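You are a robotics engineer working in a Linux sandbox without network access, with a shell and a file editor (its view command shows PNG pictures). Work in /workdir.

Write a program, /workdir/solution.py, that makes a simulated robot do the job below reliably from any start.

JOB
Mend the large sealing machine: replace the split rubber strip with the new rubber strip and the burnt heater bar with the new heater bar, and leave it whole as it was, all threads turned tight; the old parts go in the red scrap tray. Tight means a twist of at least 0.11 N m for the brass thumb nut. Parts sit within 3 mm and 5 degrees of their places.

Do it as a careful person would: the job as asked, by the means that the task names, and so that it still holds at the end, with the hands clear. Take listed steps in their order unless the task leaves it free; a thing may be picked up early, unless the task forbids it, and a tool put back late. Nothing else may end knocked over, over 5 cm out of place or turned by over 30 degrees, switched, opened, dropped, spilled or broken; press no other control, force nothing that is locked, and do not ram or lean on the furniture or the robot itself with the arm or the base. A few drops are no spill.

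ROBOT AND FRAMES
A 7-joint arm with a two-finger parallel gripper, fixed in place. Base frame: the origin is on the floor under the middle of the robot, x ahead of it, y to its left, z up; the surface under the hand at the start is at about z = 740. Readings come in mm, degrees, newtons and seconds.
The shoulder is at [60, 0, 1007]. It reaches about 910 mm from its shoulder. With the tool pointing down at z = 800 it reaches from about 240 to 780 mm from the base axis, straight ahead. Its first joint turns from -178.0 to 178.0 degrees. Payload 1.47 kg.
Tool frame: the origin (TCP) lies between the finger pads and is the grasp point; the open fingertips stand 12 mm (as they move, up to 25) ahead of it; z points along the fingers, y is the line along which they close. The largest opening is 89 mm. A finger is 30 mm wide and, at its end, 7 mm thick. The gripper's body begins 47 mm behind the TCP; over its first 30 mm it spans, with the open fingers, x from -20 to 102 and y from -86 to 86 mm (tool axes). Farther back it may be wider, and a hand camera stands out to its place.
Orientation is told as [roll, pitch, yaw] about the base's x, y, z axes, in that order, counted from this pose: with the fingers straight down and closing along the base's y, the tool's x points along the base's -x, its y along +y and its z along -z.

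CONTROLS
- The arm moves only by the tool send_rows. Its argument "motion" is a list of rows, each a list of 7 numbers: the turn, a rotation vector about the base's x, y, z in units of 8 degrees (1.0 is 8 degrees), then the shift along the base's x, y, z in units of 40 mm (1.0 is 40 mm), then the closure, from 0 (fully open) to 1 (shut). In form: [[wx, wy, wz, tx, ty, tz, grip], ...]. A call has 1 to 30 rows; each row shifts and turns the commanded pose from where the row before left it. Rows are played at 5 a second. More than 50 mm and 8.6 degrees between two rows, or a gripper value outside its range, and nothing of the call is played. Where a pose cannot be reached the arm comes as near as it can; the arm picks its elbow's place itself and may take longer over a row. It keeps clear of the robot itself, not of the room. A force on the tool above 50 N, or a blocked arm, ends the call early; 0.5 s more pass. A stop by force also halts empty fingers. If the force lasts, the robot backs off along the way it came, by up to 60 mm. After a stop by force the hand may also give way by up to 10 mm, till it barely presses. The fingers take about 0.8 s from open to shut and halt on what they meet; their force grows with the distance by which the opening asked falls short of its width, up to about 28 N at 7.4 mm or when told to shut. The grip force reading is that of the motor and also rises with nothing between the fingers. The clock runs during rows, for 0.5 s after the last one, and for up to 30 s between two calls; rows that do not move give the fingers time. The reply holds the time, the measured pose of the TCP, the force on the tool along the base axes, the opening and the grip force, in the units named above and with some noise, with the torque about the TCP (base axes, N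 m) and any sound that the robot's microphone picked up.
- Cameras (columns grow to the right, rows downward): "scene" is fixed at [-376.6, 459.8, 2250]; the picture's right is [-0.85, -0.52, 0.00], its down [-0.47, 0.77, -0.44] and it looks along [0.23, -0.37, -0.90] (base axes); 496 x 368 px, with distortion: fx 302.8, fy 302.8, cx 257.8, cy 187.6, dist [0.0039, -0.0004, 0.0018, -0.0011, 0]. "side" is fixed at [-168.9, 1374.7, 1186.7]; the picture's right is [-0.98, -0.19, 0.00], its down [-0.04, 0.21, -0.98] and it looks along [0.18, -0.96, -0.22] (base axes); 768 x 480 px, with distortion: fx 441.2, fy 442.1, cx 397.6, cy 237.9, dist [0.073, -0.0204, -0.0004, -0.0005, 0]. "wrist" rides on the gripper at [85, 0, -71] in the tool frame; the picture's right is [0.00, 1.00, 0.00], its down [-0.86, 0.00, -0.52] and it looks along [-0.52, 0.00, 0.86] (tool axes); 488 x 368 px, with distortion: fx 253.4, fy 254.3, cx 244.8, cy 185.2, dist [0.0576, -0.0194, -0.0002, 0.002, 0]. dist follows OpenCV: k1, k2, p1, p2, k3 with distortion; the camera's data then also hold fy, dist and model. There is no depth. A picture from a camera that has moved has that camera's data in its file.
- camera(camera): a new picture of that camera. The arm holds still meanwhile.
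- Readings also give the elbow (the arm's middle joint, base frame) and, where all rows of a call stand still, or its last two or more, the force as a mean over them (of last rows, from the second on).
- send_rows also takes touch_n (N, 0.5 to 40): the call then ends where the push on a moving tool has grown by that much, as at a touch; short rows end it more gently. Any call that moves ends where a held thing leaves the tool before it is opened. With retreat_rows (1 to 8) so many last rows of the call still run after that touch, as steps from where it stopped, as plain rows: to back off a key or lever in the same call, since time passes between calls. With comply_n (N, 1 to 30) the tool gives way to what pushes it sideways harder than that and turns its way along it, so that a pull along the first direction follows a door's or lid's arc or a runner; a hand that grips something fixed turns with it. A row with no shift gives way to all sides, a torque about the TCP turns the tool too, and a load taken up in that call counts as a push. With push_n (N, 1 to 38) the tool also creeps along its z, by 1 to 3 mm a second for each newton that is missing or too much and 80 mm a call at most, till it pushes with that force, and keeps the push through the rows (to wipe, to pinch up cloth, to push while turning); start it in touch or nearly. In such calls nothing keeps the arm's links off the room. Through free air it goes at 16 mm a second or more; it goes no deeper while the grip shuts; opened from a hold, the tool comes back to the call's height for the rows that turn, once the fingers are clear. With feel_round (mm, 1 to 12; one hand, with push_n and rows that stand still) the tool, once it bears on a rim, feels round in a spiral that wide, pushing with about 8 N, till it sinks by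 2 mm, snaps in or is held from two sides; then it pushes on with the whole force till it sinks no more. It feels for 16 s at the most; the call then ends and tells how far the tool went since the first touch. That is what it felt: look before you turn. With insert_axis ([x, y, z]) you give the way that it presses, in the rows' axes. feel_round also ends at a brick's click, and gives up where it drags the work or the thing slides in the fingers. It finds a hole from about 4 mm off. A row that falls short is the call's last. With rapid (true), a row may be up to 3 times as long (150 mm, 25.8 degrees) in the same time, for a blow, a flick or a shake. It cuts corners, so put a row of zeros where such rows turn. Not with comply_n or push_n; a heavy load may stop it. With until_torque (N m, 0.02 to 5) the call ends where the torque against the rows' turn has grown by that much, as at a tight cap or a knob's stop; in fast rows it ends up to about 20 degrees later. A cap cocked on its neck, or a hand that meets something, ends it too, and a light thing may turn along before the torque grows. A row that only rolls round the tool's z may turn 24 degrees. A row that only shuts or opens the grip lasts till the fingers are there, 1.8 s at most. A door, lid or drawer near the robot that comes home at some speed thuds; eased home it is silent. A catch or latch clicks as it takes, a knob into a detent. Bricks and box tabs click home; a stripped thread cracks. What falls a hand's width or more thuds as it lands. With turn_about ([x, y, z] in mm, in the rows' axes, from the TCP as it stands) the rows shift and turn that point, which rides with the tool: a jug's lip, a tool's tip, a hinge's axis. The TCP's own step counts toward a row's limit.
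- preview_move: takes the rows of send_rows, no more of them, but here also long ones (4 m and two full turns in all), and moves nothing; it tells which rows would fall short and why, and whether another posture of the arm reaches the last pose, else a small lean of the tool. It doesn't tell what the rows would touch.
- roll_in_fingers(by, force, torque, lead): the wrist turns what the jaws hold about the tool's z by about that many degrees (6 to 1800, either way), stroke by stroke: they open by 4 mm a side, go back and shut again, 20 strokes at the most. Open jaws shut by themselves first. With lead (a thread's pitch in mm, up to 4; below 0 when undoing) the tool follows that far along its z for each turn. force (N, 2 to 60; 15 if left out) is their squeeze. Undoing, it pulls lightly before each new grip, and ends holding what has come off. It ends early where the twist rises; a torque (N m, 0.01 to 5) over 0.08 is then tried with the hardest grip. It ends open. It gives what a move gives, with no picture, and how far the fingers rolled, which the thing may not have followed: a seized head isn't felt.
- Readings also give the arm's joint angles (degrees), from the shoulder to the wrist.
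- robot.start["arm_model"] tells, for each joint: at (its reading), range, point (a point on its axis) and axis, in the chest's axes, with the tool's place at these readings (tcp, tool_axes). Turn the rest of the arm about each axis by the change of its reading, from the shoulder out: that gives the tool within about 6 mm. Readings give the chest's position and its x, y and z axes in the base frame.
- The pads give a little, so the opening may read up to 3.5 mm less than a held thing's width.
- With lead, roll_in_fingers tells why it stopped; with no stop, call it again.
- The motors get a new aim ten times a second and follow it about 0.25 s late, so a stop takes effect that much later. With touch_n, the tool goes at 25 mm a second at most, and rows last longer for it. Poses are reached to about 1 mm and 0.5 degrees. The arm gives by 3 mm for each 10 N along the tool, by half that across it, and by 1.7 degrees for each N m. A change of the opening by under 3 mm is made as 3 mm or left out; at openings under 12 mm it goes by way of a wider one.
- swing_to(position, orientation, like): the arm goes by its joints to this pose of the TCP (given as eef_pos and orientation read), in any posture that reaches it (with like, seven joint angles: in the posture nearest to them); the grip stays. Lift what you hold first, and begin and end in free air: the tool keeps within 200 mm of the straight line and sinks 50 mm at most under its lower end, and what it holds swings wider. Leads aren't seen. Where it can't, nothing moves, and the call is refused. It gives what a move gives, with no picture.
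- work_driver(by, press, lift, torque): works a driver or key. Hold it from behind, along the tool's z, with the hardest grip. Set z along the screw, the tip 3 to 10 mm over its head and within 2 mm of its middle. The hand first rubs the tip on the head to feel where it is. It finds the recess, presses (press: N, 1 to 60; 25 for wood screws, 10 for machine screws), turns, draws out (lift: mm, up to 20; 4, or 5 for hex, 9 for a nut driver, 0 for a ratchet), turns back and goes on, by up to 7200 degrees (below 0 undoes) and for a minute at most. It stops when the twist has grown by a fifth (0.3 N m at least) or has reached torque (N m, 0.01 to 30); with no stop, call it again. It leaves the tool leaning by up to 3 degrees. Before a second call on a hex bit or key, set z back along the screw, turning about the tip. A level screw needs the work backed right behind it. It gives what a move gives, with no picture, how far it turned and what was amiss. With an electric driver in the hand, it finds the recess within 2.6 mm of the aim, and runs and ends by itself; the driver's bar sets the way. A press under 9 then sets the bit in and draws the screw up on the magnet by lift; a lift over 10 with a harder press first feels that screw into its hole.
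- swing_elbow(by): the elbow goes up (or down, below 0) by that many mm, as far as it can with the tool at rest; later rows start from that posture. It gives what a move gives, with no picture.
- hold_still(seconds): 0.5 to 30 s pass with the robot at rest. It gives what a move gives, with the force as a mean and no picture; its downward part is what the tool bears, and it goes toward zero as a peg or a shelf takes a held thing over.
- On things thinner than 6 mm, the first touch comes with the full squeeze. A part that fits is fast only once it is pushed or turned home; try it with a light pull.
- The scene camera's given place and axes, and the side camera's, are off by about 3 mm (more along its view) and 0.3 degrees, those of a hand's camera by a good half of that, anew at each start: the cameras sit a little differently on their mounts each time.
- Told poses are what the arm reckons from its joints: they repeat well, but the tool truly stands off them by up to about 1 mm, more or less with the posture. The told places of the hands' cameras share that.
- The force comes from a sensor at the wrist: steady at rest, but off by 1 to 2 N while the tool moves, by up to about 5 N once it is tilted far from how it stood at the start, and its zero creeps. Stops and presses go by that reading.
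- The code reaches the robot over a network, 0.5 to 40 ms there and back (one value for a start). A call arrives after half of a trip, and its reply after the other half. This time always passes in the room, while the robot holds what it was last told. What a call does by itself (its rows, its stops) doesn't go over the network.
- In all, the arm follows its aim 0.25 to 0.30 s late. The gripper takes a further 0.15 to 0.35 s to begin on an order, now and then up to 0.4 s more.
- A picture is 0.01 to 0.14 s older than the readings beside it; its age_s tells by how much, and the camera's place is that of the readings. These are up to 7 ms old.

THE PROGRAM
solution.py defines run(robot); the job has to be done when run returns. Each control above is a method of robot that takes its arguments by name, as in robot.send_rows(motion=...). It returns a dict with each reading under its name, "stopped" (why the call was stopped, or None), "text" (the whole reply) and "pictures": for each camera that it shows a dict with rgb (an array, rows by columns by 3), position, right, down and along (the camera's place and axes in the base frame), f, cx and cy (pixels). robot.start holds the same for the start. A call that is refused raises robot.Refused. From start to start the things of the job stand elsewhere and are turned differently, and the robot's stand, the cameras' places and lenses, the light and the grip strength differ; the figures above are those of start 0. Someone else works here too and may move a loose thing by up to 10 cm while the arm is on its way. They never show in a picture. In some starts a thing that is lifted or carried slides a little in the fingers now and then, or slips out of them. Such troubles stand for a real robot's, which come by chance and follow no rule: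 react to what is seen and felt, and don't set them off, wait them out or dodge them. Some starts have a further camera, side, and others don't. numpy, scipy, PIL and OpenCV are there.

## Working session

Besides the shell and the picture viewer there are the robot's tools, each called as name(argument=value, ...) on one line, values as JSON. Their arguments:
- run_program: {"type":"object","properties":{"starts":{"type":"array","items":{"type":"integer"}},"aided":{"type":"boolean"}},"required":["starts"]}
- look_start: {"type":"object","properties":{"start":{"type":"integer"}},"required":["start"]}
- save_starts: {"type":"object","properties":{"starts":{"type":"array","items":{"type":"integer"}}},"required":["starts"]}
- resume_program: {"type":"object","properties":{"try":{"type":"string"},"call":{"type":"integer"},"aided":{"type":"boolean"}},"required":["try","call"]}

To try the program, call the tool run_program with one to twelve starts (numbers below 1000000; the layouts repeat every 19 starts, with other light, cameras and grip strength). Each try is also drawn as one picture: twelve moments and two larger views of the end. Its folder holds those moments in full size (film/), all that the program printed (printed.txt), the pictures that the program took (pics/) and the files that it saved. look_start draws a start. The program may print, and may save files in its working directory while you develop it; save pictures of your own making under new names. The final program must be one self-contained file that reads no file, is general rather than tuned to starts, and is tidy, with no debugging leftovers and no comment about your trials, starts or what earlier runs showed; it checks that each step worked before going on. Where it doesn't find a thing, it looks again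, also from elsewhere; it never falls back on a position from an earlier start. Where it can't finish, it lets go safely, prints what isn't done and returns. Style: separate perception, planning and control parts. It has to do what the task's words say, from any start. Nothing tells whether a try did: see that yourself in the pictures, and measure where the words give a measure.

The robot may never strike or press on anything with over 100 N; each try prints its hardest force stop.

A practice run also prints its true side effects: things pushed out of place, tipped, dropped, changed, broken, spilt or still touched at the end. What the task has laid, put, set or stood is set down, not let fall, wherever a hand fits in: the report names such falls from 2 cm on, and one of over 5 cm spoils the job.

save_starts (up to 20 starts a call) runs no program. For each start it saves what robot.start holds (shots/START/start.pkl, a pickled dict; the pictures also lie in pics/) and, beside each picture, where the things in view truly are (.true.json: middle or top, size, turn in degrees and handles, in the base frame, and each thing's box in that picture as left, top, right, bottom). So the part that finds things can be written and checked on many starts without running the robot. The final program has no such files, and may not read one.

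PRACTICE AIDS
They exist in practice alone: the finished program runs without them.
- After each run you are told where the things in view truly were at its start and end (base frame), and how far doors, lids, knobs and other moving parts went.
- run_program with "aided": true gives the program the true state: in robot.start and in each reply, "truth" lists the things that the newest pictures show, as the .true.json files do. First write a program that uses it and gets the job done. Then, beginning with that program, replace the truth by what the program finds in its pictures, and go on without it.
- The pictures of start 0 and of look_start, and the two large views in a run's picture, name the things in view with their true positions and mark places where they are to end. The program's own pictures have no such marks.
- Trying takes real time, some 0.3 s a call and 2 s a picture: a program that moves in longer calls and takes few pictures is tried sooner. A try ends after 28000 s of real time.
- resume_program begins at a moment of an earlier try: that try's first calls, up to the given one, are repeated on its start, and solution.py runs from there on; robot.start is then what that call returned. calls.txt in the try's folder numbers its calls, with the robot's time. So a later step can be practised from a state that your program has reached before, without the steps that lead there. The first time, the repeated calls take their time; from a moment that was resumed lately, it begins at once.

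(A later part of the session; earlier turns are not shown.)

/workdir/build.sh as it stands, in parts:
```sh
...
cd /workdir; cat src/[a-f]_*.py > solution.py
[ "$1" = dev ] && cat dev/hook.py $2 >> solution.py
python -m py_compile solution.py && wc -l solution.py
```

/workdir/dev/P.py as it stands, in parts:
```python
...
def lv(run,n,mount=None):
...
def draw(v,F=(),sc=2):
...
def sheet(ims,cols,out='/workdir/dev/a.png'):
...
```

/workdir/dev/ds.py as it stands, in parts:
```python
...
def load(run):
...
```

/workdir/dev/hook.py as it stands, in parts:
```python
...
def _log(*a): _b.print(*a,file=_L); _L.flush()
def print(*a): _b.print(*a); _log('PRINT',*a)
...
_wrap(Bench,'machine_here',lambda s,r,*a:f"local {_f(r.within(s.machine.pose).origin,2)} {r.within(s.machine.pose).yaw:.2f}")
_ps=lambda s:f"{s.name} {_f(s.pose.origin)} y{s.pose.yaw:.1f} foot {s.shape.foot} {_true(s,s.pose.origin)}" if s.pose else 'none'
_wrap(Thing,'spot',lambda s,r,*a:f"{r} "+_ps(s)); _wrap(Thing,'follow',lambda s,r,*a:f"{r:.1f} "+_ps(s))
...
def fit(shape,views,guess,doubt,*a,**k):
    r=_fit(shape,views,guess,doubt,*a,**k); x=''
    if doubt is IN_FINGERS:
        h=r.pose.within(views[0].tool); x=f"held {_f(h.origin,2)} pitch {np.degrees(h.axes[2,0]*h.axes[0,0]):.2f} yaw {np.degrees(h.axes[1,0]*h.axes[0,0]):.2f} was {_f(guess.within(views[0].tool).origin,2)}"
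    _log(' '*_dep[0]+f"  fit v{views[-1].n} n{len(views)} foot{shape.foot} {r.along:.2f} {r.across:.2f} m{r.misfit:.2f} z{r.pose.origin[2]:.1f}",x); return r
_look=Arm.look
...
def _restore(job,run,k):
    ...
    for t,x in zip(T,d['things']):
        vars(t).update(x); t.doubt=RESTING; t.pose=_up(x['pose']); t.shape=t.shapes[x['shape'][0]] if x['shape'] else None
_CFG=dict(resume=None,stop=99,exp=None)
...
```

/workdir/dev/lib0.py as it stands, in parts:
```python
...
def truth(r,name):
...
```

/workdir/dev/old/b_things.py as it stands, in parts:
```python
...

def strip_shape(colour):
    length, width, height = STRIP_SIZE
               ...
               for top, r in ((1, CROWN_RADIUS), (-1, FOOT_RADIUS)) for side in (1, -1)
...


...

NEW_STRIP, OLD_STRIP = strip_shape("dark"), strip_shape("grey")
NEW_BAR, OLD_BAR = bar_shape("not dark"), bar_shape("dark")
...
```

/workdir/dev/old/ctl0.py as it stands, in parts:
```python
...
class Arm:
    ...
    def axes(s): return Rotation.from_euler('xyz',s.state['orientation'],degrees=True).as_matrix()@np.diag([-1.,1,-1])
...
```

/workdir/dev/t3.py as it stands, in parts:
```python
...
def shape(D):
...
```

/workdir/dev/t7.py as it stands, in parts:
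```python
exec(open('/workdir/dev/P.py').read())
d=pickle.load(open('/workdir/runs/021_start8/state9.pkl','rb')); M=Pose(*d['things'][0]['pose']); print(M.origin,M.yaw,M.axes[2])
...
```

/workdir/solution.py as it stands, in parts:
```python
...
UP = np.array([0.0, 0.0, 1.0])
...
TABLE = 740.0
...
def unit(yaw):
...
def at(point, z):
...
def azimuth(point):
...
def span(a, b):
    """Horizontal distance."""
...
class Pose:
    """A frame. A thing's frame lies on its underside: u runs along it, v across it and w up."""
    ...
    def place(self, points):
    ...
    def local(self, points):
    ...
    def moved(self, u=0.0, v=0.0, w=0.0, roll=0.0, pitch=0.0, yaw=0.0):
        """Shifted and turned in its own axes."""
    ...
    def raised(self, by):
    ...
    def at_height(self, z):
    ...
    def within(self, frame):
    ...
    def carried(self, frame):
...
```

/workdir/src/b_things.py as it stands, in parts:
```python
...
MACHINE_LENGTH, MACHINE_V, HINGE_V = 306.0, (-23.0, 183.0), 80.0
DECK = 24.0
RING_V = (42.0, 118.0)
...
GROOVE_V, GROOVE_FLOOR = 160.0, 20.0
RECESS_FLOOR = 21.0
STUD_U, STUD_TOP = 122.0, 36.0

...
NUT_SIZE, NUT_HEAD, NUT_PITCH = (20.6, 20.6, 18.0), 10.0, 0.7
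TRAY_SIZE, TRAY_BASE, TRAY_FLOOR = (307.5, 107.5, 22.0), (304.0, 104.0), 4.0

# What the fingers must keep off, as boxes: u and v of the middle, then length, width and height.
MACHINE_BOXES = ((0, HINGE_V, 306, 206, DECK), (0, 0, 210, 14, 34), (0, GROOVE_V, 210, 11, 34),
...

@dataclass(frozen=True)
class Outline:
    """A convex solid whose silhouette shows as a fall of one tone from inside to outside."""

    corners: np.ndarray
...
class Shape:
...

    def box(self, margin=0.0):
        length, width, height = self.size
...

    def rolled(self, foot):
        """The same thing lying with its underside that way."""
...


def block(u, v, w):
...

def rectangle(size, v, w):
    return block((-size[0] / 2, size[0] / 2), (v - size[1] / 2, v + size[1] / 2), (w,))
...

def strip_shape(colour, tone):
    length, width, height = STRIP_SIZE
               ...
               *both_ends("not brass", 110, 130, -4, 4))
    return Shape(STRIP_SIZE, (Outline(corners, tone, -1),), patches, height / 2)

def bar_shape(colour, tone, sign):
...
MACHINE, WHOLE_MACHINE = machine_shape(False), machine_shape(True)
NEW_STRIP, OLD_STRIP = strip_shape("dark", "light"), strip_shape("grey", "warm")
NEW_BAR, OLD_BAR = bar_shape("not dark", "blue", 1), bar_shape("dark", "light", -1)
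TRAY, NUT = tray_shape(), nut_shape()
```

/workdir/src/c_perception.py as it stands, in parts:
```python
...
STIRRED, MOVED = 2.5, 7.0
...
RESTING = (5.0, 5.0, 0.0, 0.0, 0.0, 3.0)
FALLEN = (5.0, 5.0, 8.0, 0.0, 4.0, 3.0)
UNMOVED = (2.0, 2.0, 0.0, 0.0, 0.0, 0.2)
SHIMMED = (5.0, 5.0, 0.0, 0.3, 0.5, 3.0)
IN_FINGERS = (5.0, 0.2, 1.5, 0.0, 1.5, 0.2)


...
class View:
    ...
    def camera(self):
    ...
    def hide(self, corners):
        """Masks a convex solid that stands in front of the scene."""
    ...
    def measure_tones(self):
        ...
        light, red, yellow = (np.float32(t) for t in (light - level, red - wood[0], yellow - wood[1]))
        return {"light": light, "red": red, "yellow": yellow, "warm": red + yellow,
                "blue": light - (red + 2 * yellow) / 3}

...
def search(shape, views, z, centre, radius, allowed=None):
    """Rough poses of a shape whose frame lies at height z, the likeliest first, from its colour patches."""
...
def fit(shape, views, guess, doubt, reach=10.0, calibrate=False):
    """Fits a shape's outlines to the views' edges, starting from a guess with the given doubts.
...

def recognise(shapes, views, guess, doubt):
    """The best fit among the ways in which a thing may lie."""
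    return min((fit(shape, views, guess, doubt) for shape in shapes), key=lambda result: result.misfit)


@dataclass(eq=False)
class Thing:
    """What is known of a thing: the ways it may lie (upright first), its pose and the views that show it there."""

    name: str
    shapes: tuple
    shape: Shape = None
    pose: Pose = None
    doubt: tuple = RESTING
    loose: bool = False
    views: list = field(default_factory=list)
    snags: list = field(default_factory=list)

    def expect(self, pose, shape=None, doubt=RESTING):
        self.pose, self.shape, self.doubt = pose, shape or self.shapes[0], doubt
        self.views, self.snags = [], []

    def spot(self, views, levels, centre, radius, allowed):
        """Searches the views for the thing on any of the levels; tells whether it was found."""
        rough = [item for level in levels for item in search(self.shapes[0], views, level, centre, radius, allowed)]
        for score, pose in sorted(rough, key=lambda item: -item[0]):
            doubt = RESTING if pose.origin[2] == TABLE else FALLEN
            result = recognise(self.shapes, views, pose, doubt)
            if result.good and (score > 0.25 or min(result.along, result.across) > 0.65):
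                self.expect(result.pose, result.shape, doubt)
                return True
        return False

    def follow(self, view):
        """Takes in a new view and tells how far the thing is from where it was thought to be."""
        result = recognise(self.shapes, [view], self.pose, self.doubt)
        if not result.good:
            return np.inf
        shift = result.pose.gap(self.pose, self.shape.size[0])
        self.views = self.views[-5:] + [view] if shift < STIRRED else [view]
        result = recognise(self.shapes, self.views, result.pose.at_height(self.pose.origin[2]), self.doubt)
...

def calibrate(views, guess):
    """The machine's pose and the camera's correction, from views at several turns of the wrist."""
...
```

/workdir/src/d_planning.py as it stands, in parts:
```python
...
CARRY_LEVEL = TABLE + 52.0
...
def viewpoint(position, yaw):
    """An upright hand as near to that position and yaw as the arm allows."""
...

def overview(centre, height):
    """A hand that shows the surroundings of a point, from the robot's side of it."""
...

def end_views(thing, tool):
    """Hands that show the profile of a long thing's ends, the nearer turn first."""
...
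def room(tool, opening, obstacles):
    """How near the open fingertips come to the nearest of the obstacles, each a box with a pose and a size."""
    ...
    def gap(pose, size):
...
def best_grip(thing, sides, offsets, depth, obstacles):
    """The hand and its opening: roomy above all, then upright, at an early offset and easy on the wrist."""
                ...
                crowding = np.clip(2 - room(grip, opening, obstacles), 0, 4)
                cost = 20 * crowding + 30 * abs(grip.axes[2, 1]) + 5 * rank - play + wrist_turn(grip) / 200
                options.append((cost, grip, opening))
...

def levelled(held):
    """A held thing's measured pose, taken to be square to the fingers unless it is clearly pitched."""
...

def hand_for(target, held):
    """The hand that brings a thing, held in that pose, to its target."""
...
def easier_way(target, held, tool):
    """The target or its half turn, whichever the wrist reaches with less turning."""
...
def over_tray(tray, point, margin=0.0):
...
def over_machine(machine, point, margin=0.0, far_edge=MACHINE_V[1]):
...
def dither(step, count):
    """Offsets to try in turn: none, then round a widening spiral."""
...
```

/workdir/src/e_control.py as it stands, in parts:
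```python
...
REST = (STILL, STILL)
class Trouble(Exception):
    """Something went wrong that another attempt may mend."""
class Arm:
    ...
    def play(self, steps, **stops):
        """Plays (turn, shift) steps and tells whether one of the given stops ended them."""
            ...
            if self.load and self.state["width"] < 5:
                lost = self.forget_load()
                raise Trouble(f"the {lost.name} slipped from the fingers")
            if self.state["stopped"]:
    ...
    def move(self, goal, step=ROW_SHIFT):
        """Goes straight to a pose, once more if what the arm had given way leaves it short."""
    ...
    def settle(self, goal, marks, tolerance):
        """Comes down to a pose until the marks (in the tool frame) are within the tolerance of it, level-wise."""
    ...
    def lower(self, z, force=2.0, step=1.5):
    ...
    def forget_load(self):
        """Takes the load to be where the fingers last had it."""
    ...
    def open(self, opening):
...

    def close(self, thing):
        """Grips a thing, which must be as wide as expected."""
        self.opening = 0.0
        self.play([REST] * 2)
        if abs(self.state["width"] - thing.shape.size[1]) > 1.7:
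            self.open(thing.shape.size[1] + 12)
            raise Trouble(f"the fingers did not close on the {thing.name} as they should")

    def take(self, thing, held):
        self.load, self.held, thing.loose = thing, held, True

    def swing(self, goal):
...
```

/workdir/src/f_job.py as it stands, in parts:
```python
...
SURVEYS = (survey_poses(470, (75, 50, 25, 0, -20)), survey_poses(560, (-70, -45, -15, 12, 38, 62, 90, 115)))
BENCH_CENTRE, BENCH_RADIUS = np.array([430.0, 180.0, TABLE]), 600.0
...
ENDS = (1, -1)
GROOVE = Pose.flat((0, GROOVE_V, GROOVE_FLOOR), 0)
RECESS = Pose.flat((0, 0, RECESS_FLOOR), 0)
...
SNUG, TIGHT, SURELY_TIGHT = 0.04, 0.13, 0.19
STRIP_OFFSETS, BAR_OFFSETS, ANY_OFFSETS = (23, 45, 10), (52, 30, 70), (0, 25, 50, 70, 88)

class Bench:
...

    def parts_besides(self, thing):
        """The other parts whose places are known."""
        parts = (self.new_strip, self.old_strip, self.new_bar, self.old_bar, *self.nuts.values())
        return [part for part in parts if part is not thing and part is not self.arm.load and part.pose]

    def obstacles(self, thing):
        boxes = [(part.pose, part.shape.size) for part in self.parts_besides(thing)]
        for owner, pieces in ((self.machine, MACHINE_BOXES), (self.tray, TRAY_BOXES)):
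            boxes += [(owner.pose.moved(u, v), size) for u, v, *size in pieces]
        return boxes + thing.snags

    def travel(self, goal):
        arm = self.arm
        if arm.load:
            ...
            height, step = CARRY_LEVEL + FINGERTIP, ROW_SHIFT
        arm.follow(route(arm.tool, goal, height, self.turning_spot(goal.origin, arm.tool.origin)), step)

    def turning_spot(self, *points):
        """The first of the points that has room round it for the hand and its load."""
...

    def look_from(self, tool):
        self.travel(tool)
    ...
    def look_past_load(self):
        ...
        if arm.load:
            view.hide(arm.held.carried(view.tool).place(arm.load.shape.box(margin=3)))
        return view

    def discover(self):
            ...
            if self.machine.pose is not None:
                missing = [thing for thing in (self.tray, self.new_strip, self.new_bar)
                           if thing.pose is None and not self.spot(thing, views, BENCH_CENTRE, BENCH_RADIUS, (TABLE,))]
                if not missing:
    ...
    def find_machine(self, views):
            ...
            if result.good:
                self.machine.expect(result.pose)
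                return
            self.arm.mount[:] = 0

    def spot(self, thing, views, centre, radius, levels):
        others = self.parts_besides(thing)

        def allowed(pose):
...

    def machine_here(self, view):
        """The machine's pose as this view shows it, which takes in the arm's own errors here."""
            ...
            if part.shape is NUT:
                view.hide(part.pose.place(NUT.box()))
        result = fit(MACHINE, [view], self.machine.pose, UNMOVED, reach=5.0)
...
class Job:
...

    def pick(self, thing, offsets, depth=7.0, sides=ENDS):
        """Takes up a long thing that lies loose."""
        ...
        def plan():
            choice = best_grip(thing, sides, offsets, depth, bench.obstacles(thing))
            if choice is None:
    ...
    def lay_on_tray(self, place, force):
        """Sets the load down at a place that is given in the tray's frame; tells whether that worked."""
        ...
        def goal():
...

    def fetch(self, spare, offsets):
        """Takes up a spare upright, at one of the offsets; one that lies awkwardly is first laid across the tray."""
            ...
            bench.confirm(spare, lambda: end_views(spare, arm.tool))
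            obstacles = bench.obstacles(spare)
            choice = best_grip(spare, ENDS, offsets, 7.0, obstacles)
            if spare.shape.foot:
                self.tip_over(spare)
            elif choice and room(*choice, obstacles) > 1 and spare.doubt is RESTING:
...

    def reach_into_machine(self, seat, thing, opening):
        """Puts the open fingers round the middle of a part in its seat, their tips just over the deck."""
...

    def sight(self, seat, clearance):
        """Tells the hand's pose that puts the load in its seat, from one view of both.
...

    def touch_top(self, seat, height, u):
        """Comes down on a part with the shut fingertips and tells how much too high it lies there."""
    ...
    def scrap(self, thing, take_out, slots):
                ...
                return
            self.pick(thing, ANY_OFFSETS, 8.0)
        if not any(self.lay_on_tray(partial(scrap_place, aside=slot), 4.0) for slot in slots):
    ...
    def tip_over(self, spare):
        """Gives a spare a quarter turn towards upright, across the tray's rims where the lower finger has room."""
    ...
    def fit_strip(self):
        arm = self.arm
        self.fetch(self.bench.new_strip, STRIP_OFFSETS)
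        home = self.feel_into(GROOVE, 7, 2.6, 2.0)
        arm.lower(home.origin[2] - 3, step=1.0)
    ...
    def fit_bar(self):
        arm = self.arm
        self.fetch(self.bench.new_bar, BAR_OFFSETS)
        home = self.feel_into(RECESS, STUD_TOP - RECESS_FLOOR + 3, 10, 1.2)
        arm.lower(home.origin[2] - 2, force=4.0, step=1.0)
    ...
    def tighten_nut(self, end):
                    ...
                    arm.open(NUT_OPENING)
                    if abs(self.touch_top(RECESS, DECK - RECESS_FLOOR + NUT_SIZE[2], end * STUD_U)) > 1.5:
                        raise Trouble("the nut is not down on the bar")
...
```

```bash
cd /workdir && python - <<'E'
def sub(path,a,b):
    s=open(path).read(); assert s.count(a)==1,(path,a,s.count(a)); open(path,'w').write(s.replace(a,b))
def cut(path,a,b,new):
    s=open(path).read(); i=s.index(a); j=s.index(b,i); open(path,'w').write(s[:i]+new+s[j:])
D,F,C,B,P='src/d_planning.py','src/f_job.py','src/e_control.py','src/b_things.py','src/c_perception.py'
cut(B,'# What the fingers must keep off','\n\n@dataclass(frozen=True)\nclass Outline','''# The solid parts of the machine and the tray, as boxes: u and v of the middle, then length, width and height.
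RING_BOXES = (*((0, v + side, 220, 7, 34) for v in RING_V for side in (11.5, -11.5)),
              *((u, v, 7, 30, 34) for v in RING_V for u in (106.5, -106.5)))
MACHINE_BOXES = ((0, HINGE_V, 306, 206, DECK), *RING_BOXES, *((u, 0, 4, 4, STUD_TOP) for u in (STUD_U, -STUD_U)),
                 *((u, HINGE_V, 66, 10, 40) for u in (108, -108)), *((u, HINGE_V, 4, 190, 36) for u in (148, -148)))
TRAY_BOXES = ((0, 0, 304, 104, TRAY_FLOOR), *((0, v, 308, 5, 22) for v in (51.5, -51.5)),
              *((u, 0, 5, 108, 22) for u in (151.5, -151.5)))
''')
cut(B,'    def box(self','    def rolled','')
sub(B,'''def rectangle(size, v, w):''','''def box(size, margin=0.0):
    length, width, height = size
    return block((-length / 2 - margin, length / 2 + margin), (-width / 2 - margin, width / 2 + margin),
                 (-margin, height + margin))


def rectangle(size, v, w):''')
sub(B,"def strip_shape(colour, tone):","def strip_shape(colour):")
sub(B,"Outline(corners, tone, -1)",'Outline(corners, "glow", -1)')
sub(B,'''strip_shape("dark", "light"), strip_shape("grey", "warm")''','''strip_shape("dark"), strip_shape("grey")''')
sub(B,'''bar_shape("dark", "light", -1)''','''bar_shape("dark", "glow", -1)''')
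sub(P,'''"warm": red + yellow,
                "blue"''','''
                "glow": light + (2 * red + yellow) / 3, "blue"''')
sub(P,'''"yellow": yellow, \n''','''"yellow": yellow,\n''')
sub(P,"FALLEN = (5.0, 5.0, 8.0, 0.0, 4.0, 3.0)","PROPPED = (5.0, 5.0, 0.5, 0.0, 0.3, 3.0)")
sub(P,"IN_FINGERS = (5.0, 0.2, 1.5, 0.0, 1.5, 0.2)\n","")
cut(P,'def recognise','def calibrate','''def recognise(shapes, views, guess, doubt):
    """The best fit among the ways in which a thing may lie."""
    return min((fit(shape, views, guess, doubt) for shape in shapes), key=lambda found: (not found.good, found.misfit))


def bedded(pose, size, solids):
    """The pose in which a long thing comes to rest at that place, on the table or on the solids."""
    flat = Pose.flat(at(pose.origin, TABLE), pose.yaw)
    u = np.linspace(-size[0] / 2, size[0] / 2, 100)
    points = flat.place(np.array([[[a, v, 0] for v in (2 - size[1] / 2, 0, size[1] / 2 - 2)] for a in u]))
    ground = np.zeros(len(u))
    for base, (length, width, height) in solids:
        over = (abs(base.local(points)[..., :2]) < (length / 2, width / 2)).all(-1).any(-1)
        ground = np.maximum(ground, over * (base.origin[2] + height - TABLE))
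    slopes = (ground[50:] - ground[:50, None]) / (u[50:] - u[:50, None])
    middles = ground[50:] - slopes * u[50:]
    best = np.unravel_index(middles.argmax(), middles.shape)
    return flat.moved(w=middles[best], pitch=-np.degrees(np.arctan(slopes[best])))


@dataclass(eq=False)
class Thing:
    """What is known of a thing: the ways it may lie (upright first), its pose and the views that show it there.

    It is loose once it has left the machine, lost from a fall till it is seen again, and propped where it has
    fallen onto something. snags are solids that the fingers have met beside it.
    """

    name: str
    shapes: tuple
    shape: Shape = None
    pose: Pose = None
    loose: bool = False
    lost: bool = False
    propped: bool = False
    views: list = field(default_factory=list)
    snags: list = field(default_factory=list)

    def expect(self, pose, shape=None, propped=False):
        self.pose, self.shape, self.propped, self.lost = pose, shape or self.shapes[0], propped, False
        self.views, self.snags = [], []

    def measure(self, views, guess, solids):
        """Fits the thing at the guess's height, or resting on the solids if there are any."""
        if solids:
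            for _ in range(2):
                guess = fit(self.shape or self.shapes[0], views, guess, RESTING).pose
                rest = bedded(guess, self.shapes[0].size, solids)
                eye = views[-1].camera.origin
                ray = (guess.origin - eye) / (guess.origin - eye)[2]
                guess = Pose(eye + ray * (rest.origin - eye)[2], rest.axes)
        return recognise(self.shapes, views, guess, RESTING)

    def spot(self, views, levels, centre, radius, allowed, solids):
        """Searches the views for the thing on any of the levels; tells whether it was found."""
        rough = [item for level in levels for item in search(self.shapes[0], views, level, centre, radius, allowed)]
        for score, pose in sorted(rough, key=lambda item: -item[0]):
            result = self.measure(views, pose, solids)
            if result.good and (score > 0.25 or min(result.along, result.across) > 0.65):
                self.expect(result.pose, result.shape, result.pose.origin[2] > TABLE + 0.5)
                return True
        return False

    def follow(self, view, solids):
        """Takes in a new view and tells how far the thing is from where it was thought to be."""
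        solids = solids if self.propped else ()
        result = self.measure([view], self.pose, solids)
        if not result.good:
            return np.inf
        shift = result.pose.gap(self.pose, self.shape.size[0])
        self.views = self.views[-5:] + [view] if shift < STIRRED else [view]
        result = recognise(self.shapes, self.views, result.pose, RESTING)
        self.pose, self.shape = result.pose, result.shape
        return shift


''')
sub(P,"PROPPED = (5.0, 5.0, 0.5, 0.0, 0.3, 3.0)\n","")
cut(D,'def levelled','def hand_for','')
sub(D,"5 * rank","12 * rank")
sub(C,'''                lost = self.forget_load()
                raise Trouble(f"the {lost.name} slipped from the fingers")''','''                fallen = self.forget_load()
                fallen.lost = True
                raise Trouble(f"the {fallen.name} slipped from the fingers")''')
cut(C,'    def close(self','    def take','''    def close(self, thing):
        """Grips a thing, which must be as wide as it is in one of the ways it may lie."""
        self.opening = 0.0
        self.play([REST] * 2)
        fitting = [shape for shape in (thing.shape, *thing.shapes) if abs(self.state["width"] - shape.size[1]) < 1.7]
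        if not fitting:
            self.open(max(self.state["width"], thing.shape.size[1]) + 6)
            raise Trouble(f"the fingers did not close on the {thing.name} as they should")
        thing.shape = fitting[0]

''')
sub(F,"STRIP_OFFSETS, BAR_OFFSETS, ANY_OFFSETS = (23, 45, 10), (52, 30, 70), (0, 25, 50, 70, 88)","ANY_OFFSET, GRIP_DEPTH = (0, 25, 50, 70, 88), 7.5")
cut(F,'    def parts_besides','    def travel','''    def parts_besides(self, thing):
        """The other parts that lie at known places."""
        parts = (self.new_strip, self.old_strip, self.new_bar, self.old_bar, *self.nuts.values())
        return [part for part in parts if part.pose and not part.lost and part not in (thing, self.arm.load)]

    def solids(self, thing):
        """All that is known to stand on the table besides that thing, as boxes."""
        boxes = [(part.pose, part.shape.size) for part in self.parts_besides(thing)]
        for owner, pieces in ((self.machine, MACHINE_BOXES), (self.tray, TRAY_BOXES)):
            boxes += [(owner.pose.moved(u, v), size) for u, v, *size in pieces]
        return boxes

''')
cut(F,'    def turning_spot','    def look_from','''    def turning_spot(self, goal):
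        """A point on the way with room round it for the hand and its load."""
        machine, tray = self.machine.pose, self.tray.pose
        if machine is None:
            return goal
        for point in (goal, self.arm.tool.origin):
            if over_machine(machine, point, far_edge=HINGE_V) or (tray and over_tray(tray, point)):
                return point
        spots = [machine.point(0, HINGE_V / 2)] + ([tray.origin] if tray else [])
        return min(spots, key=lambda spot: span(spot, goal) + span(spot, self.arm.tool.origin))

''')
sub(F,"self.turning_spot(goal.origin, arm.tool.origin)","self.turning_spot(goal.origin)")
sub(F,'''.place(arm.load.shape.box(margin=3)))
        return view
''','''.place(box(arm.load.shape.size, margin=3)))
        return view

    def look_for(self, thing):
        """A view in which all that could be taken for a long thing's edges is masked."""
        view = self.look_past_load()
        if thing.shape is not NUT:
            for part in self.parts_besides(thing):
                view.hide(part.pose.place(box(part.shape.size)))
            for u, v, length, width, top in RING_BOXES:
                view.hide(self.machine.pose.moved(u, v, DECK).place(box((length, width, top - DECK))))
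        return view
''')
sub(F,'''                missing = [thing for thing in (self.tray, self.new_strip, self.new_bar)
                           if thing.pose is None and not self.spot(thing, views, BENCH_CENTRE, BENCH_RADIUS, (TABLE,))]''','''                missing = [thing for thing in (self.tray, self.new_strip, self.new_bar)
                           if thing.pose is None and not self.spot(thing, views, BENCH_CENTRE, BENCH_RADIUS)]''')
sub(F,'''                self.machine.expect(result.pose)
                return
''','''                self.machine.expect(result.pose)
                self.old_strip.expect(GROOVE.carried(result.pose))
                self.old_bar.expect(RECESS.carried(result.pose))
                for end, nut in self.nuts.items():
                    nut.expect(result.pose.moved(end * STUD_U, 0, DECK))
                return
''')
cut(F,'    def spot(self','    def machine_here','''    def spot(self, thing, views, centre, radius):
        """Searches the views for a thing: on the table, and on top of others once it has been handled."""
        others, machine, tray = self.parts_besides(thing), self.machine.pose, self.tray.pose

        def allowed(pose):
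            if pose.origin[2] == TABLE:
                fits_level = not over_machine(machine, pose.origin)
            else:
                fits_level = over_machine(machine, pose.origin, 70) or over_tray(tray, pose.origin, 70)
            return fits_level and all(span(pose.origin, other.pose.origin) > 10 for other in others)

        levels, solids = ((TABLE, TABLE + DECK), self.solids(thing)) if thing.loose else ((TABLE,), ())
        return thing.spot(views, levels, centre, radius, allowed, solids)

    def find(self, thing):
        """Looks for a thing round where it last was, from two sides, then all over the bench."""
        centre, views = at(thing.pose.origin, TABLE), []
        for side in (1, 1, -1):
            self.travel(overview(centre, 220, side))
            if self.spot(thing, [self.look_for(thing)], centre, 200):
                return
            self.arm.play([REST] * 8)
        for poses in SURVEYS:
            for pose in poses:
                self.travel(pose)
                views.append(self.look_for(thing))
            if self.spot(thing, views, BENCH_CENTRE, BENCH_RADIUS):
                return
        raise Trouble(f"the {thing.name} was not found")

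    def stays(self, thing):
        """Looks whether a thing is about where it was thought to be, and finds it if it is not."""
        shift = thing.follow(self.look_for(thing), self.solids(thing))
        if shift == np.inf:
            self.find(thing)
        return shift < MOVED

    def confirm(self, thing, viewpoints):
        """Looks at a thing from the poses that viewpoints gives for it until it is seen at rest from all."""
        if thing.lost:
            self.find(thing)
        for _ in range(4):
            for tool in viewpoints():
                self.travel(tool)
                if not self.stays(thing):
                    break
            else:
                return
        raise Trouble(f"the {thing.name} was not seen at rest")

''')
sub(F,"part.pose.place(NUT.box())","part.pose.place(box(NUT_SIZE))")
cut(D,'def overview','def end_views','''def overview(centre, height, side=1):
    """A hand that shows the surroundings of a point, looking across the way from the robot to it."""
    yaw = azimuth(centre) - 90 * side
    return viewpoint(centre - 40 * unit(azimuth(centre)) + 50 * unit(yaw) + UP * height, yaw)


''')
sub(F,"def pick(self, thing, offsets, depth=7.0, sides=ENDS):","def pick(self, thing, offsets=ANY_OFFSET, depth=GRIP_DEPTH, sides=ENDS):")
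sub(F,"depth, bench.obstacles(thing))","depth, bench.solids(thing) + thing.snags)")
cut(F,'    def fetch','    def reach_into_machine','''    def fetch(self, spare):
        """Takes up a spare upright and by its middle; one that lies awkwardly is first laid across the tray."""
        arm, bench = self.arm, self.bench
        for _ in range(8):
            if arm.load and not self.lay_on_tray(staging_place, 3.0):
                raise Trouble(f"the {spare.name} came down on something")
            arm.open(40)
            bench.confirm(spare, lambda: end_views(spare, arm.tool))
            seen = spare.pose
            if spare.shape.foot and not spare.propped:
                self.tip_over(spare)
                continue
            self.pick(spare)
            square = not spare.shape.foot and not spare.propped and abs(arm.held.origin[0]) < 5
            if square and spare.pose.gap(seen, spare.shape.size[0]) < STIRRED:
                return
        raise Trouble(f"the {spare.name} could not be taken upright")

''')
cut(F,'    def sight','    def touch_top','''    def sight(self, seat):
        """Tells the hand's pose that puts the load in its seat, from a view of the machine's end."""
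        arm, bench = self.arm, self.bench
        target = easier_way(seat.carried(bench.machine.pose), arm.held, arm.tool)
        seat = target.within(bench.machine.pose)
        bench.travel(hand_for(target, arm.held).moved(u=40).at_height(CARRY_LEVEL + arm.held.origin[2]))
        return hand_for(seat.carried(bench.machine_here(bench.look_past_load())), arm.held)

    def touch_beside(self, home, rim, force):
        """Touches the load down beside its seat, where it rests rim higher, and corrects the home's height by that."""
        arm = self.arm
        arm.move(home.moved(v=5).at_height(arm.z), step=20)
        if not arm.lower(home.origin[2] + rim + 5, step=2.5):
            arm.lower(home.origin[2] + rim - 4, force, step=0.7)
        if abs(arm.z - rim - home.origin[2]) > 3.7:
            raise Trouble(f"the {arm.load.name} does not sit square in the fingers")
        return home.at_height(arm.z - rim)

    def feel_into(self, seat, rim, sink, force):
        """Tries the load on its seat and round about, until it sinks that far below the seat's rim."""
        arm = self.arm
        marks = arm.held.place(np.array([[STUD_U, 0, 0], [-STUD_U, 0, 0]]))
        for attempt, offset in enumerate(dither(0.6, 12)):
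            if attempt % 6 == 0:
                home = self.touch_beside(self.sight(seat), rim, force)
            arm.move(arm.tool.at_height(home.origin[2] + rim + 5), step=4)
            arm.settle(home.moved(*offset).raised(rim + 3), marks, 0.4)
            arm.lower(home.origin[2] + rim - sink - 2, force, step=0.7)
            if arm.z < home.origin[2] + rim - sink:
                return home
        raise Trouble(f"the {arm.load.name} did not go into its place")

''')
sub(F,"self.pick(thing, ANY_OFFSETS, 8.0)","self.pick(thing)")
sub(F,'''        obstacles = bench.obstacles(spare)
        choice = best_grip(spare, sides, (0,), depth, obstacles)
        if not choice or room(*choice, obstacles) < 1 or spare.doubt is FALLEN:
            return self.pick(spare, ANY_OFFSETS)''','''        solids = bench.solids(spare) + spare.snags
        choice = best_grip(spare, sides, (0,), depth, solids)
        if not choice or room(*choice, solids) < 1:
            return self.pick(spare)''')
sub(F,'''self.fetch(self.bench.new_strip, STRIP_OFFSETS)
        home = self.feel_into(GROOVE, 7, 2.6, 2.0)''','''self.fetch(self.bench.new_strip)
        home = self.feel_into(GROOVE, DECK - GROOVE_FLOOR, 1.3, 2.0)''')
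sub(F,'''self.fetch(self.bench.new_bar, BAR_OFFSETS)
        home = self.feel_into(RECESS, STUD_TOP - RECESS_FLOOR + 3, 10, 1.2)''','''self.fetch(self.bench.new_bar)
        home = self.feel_into(RECESS, STUD_TOP - RECESS_FLOOR, 5.0, 1.2)''')
sub(F,"DECK - RECESS_FLOOR + NUT_SIZE[2], end * STUD_U)) > 1.5","NUT_TOP - RECESS_FLOOR, end * STUD_U)) > 1.8")
sub(B,"STUD_U, STUD_TOP = 122.0, 36.0","STUD_U, STUD_TOP, NUT_TOP = 122.0, 36.0, 43.0")
s=open(D).read().replace('obstacles','solids'); open(D,'w').write(s)
H='dev/hook.py'
cut(H,"    if doubt is IN_FINGERS","    _log(' '*_dep[0]+f\"  fit","")
sub(H,"t.doubt=RESTING; ","")
sub(H,'''foot {s.shape.foot} {_true''','''p{-np.degrees(s.pose.axes[2,0]):.1f} foot {s.shape.foot} {_true''')
E
grep -n "glow" -B2 -A2 src/c_perception.py; ./build.sh dev; python -m pyflakes solution.py; ls dev/*.py; sed -n 1,30p dev/ds.py
```

```text
84-        light, red, yellow = (np.float32(t) for t in (light - level, red - wood[0], yellow - wood[1]))
85-        return {"light": light, "red": red, "yellow": yellow,
86:                "glow": light + (2 * red + yellow) / 3, "blue": light - (red + 2 * yellow) / 3}
87-
88-    def colours(self):
1658 solution.py
dev/P.py
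dev/col.py
dev/crop.py
dev/ds.py
dev/exp.py
dev/hook.py
dev/lib0.py
dev/mont.py
dev/t1.py
dev/t2.py
dev/t3.py
dev/t4.py
dev/t5.py
dev/t6.py
dev/t7.py
dev/tile.py
dev/tr.py
import json,glob,cv2,numpy as np
from scipy.spatial.transform import Rotation
def load(run):
    L=json.load(open(run+'/data.json'))
    for e in L:
        p={k:(np.array(v) if isinstance(v,list) else v) for k,v in e['cam'].items()}
        p['rgb']=cv2.imread(run+'/'+e['file'])[:,:,::-1].copy(); e['pic']=p
        e['R']=Rotation.from_euler('xyz',e['o'],degrees=True).as_matrix()@np.diag([-1.,1,-1]); e['pos']=np.array(e['pos'])
    return L
runs=sorted(r[:-10] for r in glob.glob('/workdir/runs/*/data.json'))
def proj(p,P):
    A=np.array([p['right'],p['down'],p['along']]); X=(np.atleast_2d(P)-p['position'])@A.T
    K=np.array([[p['f'],0,p['cx']],[0,p['fy'],p['cy']],[0,0,1]])
    return cv2.projectPoints(X,np.zeros(3),np.zeros(3),K,p['dist'])[0][:,0]
def U(y): return np.array([np.cos(np.radians(y)),np.sin(np.radians(y)),0])
python3.13: No module named pyflakes
```

```bash
cd /workdir && cat > dev/t8.py <<'E'
exec(open('/workdir/dev/P.py').read())
import re
def shp(t): return tuple(replace(NEW_STRIP,outlines=(replace(NEW_STRIP.outlines[0],tone=t),)).rolled(f) for f in (0,1,-1,2))
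S={t:shp(t) for t in ('light','glow')}
for run in sorted(glob.glob('/workdir/runs/02[14]_*')):
    run=run.split('/')[-1]; L=open(f'/workdir/runs/{run}/log.txt').read().split('\n'); n=0; k=0
    for l in L:
        m=re.match(r'\s+view (\d+)',l)
        if m: n=int(m[1])
        m=re.search(r'< follow (\S+) new strip (\S+) (\S+) (\S+) y(\S+) foot (\S+) TRUE .* (\d+) (\d+)$',l)
        if m and k<12:
            k+=1
            v=lv(run,n); g=Pose.flat([float(m[2]),float(m[3]),float(m[7])],float(m[5])); out=''
            for t in S:
                R=sorted((fit(s,[v],g,RESTING) for s in S[t]),key=lambda r:r.misfit)
                out+=f' | {t} f{R[0].shape.foot:2d} {R[0].along:.2f} {R[0].across:.2f} m{R[0].misfit:.2f} +{R[1].misfit-R[0].misfit:.2f}'
            print(run,n,m[7],'f',m[6],out)
E
python dev/t8.py | awk 'NR%2==1'
```

```text
021_start0 16 740 f 0  | light f 0 1.00 1.00 m0.05 +0.79 | glow f 0 1.00 1.00 m0.05 +0.80
021_start0 18 740 f 0  | light f 0 0.90 1.00 m0.46 +0.41 | glow f 0 0.91 1.00 m0.43 +0.34
021_start1 15 740 f 0  | light f 0 1.00 1.00 m0.02 +0.04 | glow f 0 1.00 1.00 m0.02 +0.04
021_start1 17 740 f 0  | light f 0 1.00 1.00 m0.35 +0.74 | glow f 0 1.00 1.00 m0.35 +0.73
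021_start14 16 740 f 1  | light f 1 0.96 1.00 m0.36 +0.26 | glow f 1 0.96 1.00 m0.36 +0.25
021_start14 19 740 f 1  | light f 1 1.00 1.00 m0.17 +0.43 | glow f 1 1.00 1.00 m0.17 +0.43
021_start14 21 762 f 0  | light f 0 0.90 1.00 m0.31 +0.91 | glow f 0 0.97 1.00 m0.20 +0.89
021_start14 23 762 f 0  | light f 0 0.71 0.97 m0.94 +0.38 | glow f 0 0.79 1.00 m0.60 +0.36
021_start5 16 740 f 0  | light f 0 0.51 1.00 m1.13 +0.24 | glow f 0 0.51 1.00 m1.15 +0.10
021_start5 19 740 f 0  | light f 0 0.83 1.00 m0.49 +1.22 | glow f 0 0.83 1.00 m0.49 +1.43
021_start5 21 740 f 0  | light f 0 0.87 0.72 m1.91 +0.69 | glow f 0 0.89 0.93 m0.96 +0.66
021_start5 23 740 f 0  | light f 0 0.64 1.00 m0.71 +1.00 | glow f 0 0.68 1.00 m0.61 +1.15
021_start5 25 740 f 0  | light f 0 0.87 0.71 m2.10 +0.60 | glow f 0 0.89 0.90 m1.25 +0.61
021_start5 27 740 f 0  | light f 0 0.71 1.00 m0.65 +1.04 | glow f 0 0.75 1.00 m0.62 +1.12
021_start7 16 740 f 0  | light f 0 1.00 1.00 m0.08 +0.10 | glow f 0 1.00 1.00 m0.08 +0.10
021_start7 18 740 f 0  | light f 0 0.00 0.00 m6.75 +0.00 | glow f 0 0.00 0.00 m6.75 +0.00
021_start7 21 740 f 0  | light f 0 0.96 1.00 m0.38 +0.47 | glow f 0 0.96 1.00 m0.37 +0.46
021_start8 16 740 f 0  | light f 0 0.67 1.00 m0.76 +0.36 | glow f 0 0.67 1.00 m0.76 +0.41
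021_start8 18 740 f 0  | light f 0 1.00 1.00 m0.18 +0.51 | glow f 0 1.00 1.00 m0.18 +0.51
024_start10 18 740 f 0  | light f 0 1.00 1.00 m0.04 +0.99 | glow f 0 1.00 1.00 m0.04 +0.99
024_start10 20 740 f 0  | light f 0 0.99 1.00 m0.41 +0.64 | glow f 0 0.99 1.00 m0.41 +0.64
024_start11 17 740 f 0  | light f-1 0.01 0.00 m6.72 +0.00 | glow f-1 0.01 0.00 m6.72 +0.00
024_start11 21 740 f 0  | light f 0 0.82 1.00 m0.58 +1.25 | glow f 0 0.91 1.00 m0.42 +1.39
024_start11 23 740 f 0  | light f 0 0.94 1.00 m0.44 +0.67 | glow f 0 0.96 1.00 m0.40 +0.66
024_start16 16 740 f 1  | light f 1 0.90 1.00 m0.29 +0.60 | glow f 1 0.90 1.00 m0.29 +0.60
024_start16 20 740 f 1  | light f 1 0.95 1.00 m0.21 +0.21 | glow f 1 0.95 1.00 m0.21 +0.21
024_start16 23 762 f 1  | light f 1 0.89 1.00 m0.50 +0.21 | glow f 1 0.92 1.00 m0.44 +0.26
024_start16 26 762 f 1  | light f 1 0.70 1.00 m0.84 +0.36 | glow f 1 0.83 1.00 m0.56 +0.38
024_start16 28 762 f 0  | light f 0 0.89 1.00 m0.28 +0.94 | glow f 0 0.90 1.00 m0.24 +0.92
024_start16 30 762 f 0  | light f 0 0.94 1.00 m0.31 +1.19 | glow f 0 0.93 1.00 m0.30 +1.17
024_start2 17 740 f -1  | light f-1 0.86 1.00 m0.48 +0.42 | glow f-1 0.97 1.00 m0.22 +0.42
024_start2 21 740 f -1  | light f-1 0.98 1.00 m0.25 +0.47 | glow f-1 1.00 1.00 m0.23 +0.46
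024_start2 23 762 f 0  | light f 0 0.86 1.00 m0.38 +0.95 | glow f 0 0.97 1.00 m0.15 +1.00
024_start2 25 762 f 0  | light f 0 0.94 1.00 m0.32 +1.23 | glow f 0 0.99 1.00 m0.24 +1.25
024_start2 27 762 f 0  | light f 0 0.87 1.00 m0.36 +0.73 | glow f 0 0.96 1.00 m0.16 +0.70
024_start2 29 762 f 0  | light f 0 0.97 1.00 m0.32 +1.15 | glow f 0 1.00 1.00 m0.27 +1.15
024_start3 17 740 f -1  | light f-1 0.72 1.00 m0.76 +0.63 | glow f-1 0.79 1.00 m0.61 +0.54
024_start3 20 740 f -1  | light f-1 1.00 1.00 m0.11 +0.17 | glow f-1 1.00 1.00 m0.11 +0.17
024_start3 22 762 f 0  | light f 0 0.94 1.00 m0.22 +1.05 | glow f 0 0.99 1.00 m0.10 +1.11
024_start3 24 762 f 0  | light f 0 0.77 0.97 m1.02 +0.54 | glow f 0 0.92 0.95 m0.72 +0.57
024_start5 17 740 f 0  | light f 0 0.56 1.00 m0.94 +0.14 | glow f 0 0.56 1.00 m0.95 +0.13
024_start5 19 740 f 0  | light f 0 0.96 1.00 m0.26 +1.26 | glow f 0 0.96 1.00 m0.26 +1.26
024_start5 21 740 f 0  | light f 0 0.55 1.00 m0.94 +0.61 | glow f 0 0.55 1.00 m0.95 +0.62
024_start5 23 740 f 0  | light f 0 0.99 1.00 m0.27 +1.49 | glow f 0 0.99 1.00 m0.27 +1.49
024_start5 25 740 f 0  | light f 2 0.56 1.00 m1.24 +0.08 | glow f 2 0.54 1.00 m1.20 +0.08
024_start5 27 740 f 0  | light f 0 0.98 1.00 m0.43 +0.69 | glow f 0 0.98 1.00 m0.43 +0.69
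```

```bash
cd /workdir && grep -E "view (1[7-9]|2[0-7])|follow|spot|find" runs/024_start5/log.txt | grep -v "> follow" | sed -n 8,40p | cut -c1-130; cat > dev/t7.py <<'E'
exec(open('/workdir/dev/P.py').read())
ims=[]
for run,n in (('024_start5',17),('024_start5',21),('024_start5',25),('021_start8',16)):
    v=lv(run,n); t=v.truth['new rubber strip'][0]
    r=fit(NEW_STRIP,[v],Pose.flat(at(t['centre'],740),t['yaw']),RESTING); print(r.along,r.across,r.pose.origin)
    ims.append(draw(v,r,3)[0:700,400:1100])
sheet(ims,2)
E
python dev/t7.py
```

```text
 < spot True new heater bar 647.5 287.0 739.4 y87.1 foot 0 TRUE 648 287 746 y-93 t0 740 753
  < follow 4.3 scrap tray 547.1 -11.5 739.8 y174.2 foot 0 TRUE 547 -11 751 y-95 t0 740 762
  < follow 0.1 scrap tray 547.0 -11.6 739.9 y174.2 foot 0 TRUE 547 -11 751 y-95 t0 740 762
    view 17
  < follow 2.8 new strip 693.7 308.6 739.5 y91.0 foot 0 TRUE 694 305 747 y-89 t0 740 754
    view 18
  < follow 0.4 new strip 693.9 308.8 739.5 y91.0 foot 0 TRUE 694 305 747 y-89 t0 740 754
    view 19
  < follow 4.9 new strip 693.8 304.0 739.5 y91.5 foot 0 TRUE 694 305 747 y-89 t0 740 754
    view 20
  < follow 0.2 new strip 693.7 304.0 739.4 y91.5 foot 0 TRUE 694 305 747 y-89 t0 740 754
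    view 21
  < follow 3.9 new strip 694.1 308.8 739.4 y91.0 foot 0 TRUE 694 305 747 y-89 t0 740 754
    view 22
  < follow 0.4 new strip 694.1 309.4 739.4 y90.9 foot 0 TRUE 694 305 747 y-89 t0 740 754
    view 23
  < follow 5.6 new strip 693.7 304.0 739.3 y91.5 foot 0 TRUE 694 305 747 y-89 t0 740 754
    view 24
  < follow 0.1 new strip 693.7 303.9 739.2 y91.5 foot 0 TRUE 694 305 747 y-89 t0 740 754
    view 25
  < follow 2.3 new strip 693.8 304.0 739.4 y91.4 foot 0 TRUE 694 305 747 y-89 t0 740 754
     view 26
   < follow 0.4 new strip 693.8 304.4 739.6 y91.4 foot 0 TRUE 694 305 747 y-89 t0 740 754
     view 27
   < follow 0.2 new strip 693.8 304.4 739.7 y91.4 foot 0 TRUE 694 305 747 y-89 t0 740 754
  < follow 2.0 scrap tray 547.3 -12.4 740.6 y175.0 foot 0 TRUE 547 -11 751 y-95 t0 740 762
  < follow 1.4 new heater bar 648.5 286.5 739.3 y87.3 foot 0 TRUE 648 287 746 y-93 t0 740 753
  < follow 1.3 new heater bar 648.1 286.1 739.7 y87.0 foot 0 TRUE 648 287 746 y-93 t0 740 753
   < follow 0.5 new heater bar 648.0 286.0 739.8 y87.1 foot 0 TRUE 648 287 746 y-93 t0 740 753
   < follow 0.2 new heater bar 647.9 285.9 739.8 y87.1 foot 0 TRUE 648 287 746 y-93 t0 740 753
  < follow 0.5 thumb nut 441.0 185.4 764.2 y-10.9 foot 0 TRUE 441 185 773 y-28 t0 764 783
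  < follow 0.4 thumb nut 440.9 185.3 764.2 y-10.6 foot 0 TRUE 441 185 773 y-28 t0 764 783
  < follow 0.3 thumb nut 490.3 428.3 764.1 y-11.2 foot 0 TRUE 490 429 773 y85 t0 764 783
0.581081081081081 1.0 [693.61 307.87 740.  ]
0.5733333333333334 1.0 [693.91 307.6  740.  ]
0.5753424657534246 0.9166666666666666 [693.75 307.15 740.  ]
0.6666666666666666 1.0 [698.65 284.01 740.  ]
```

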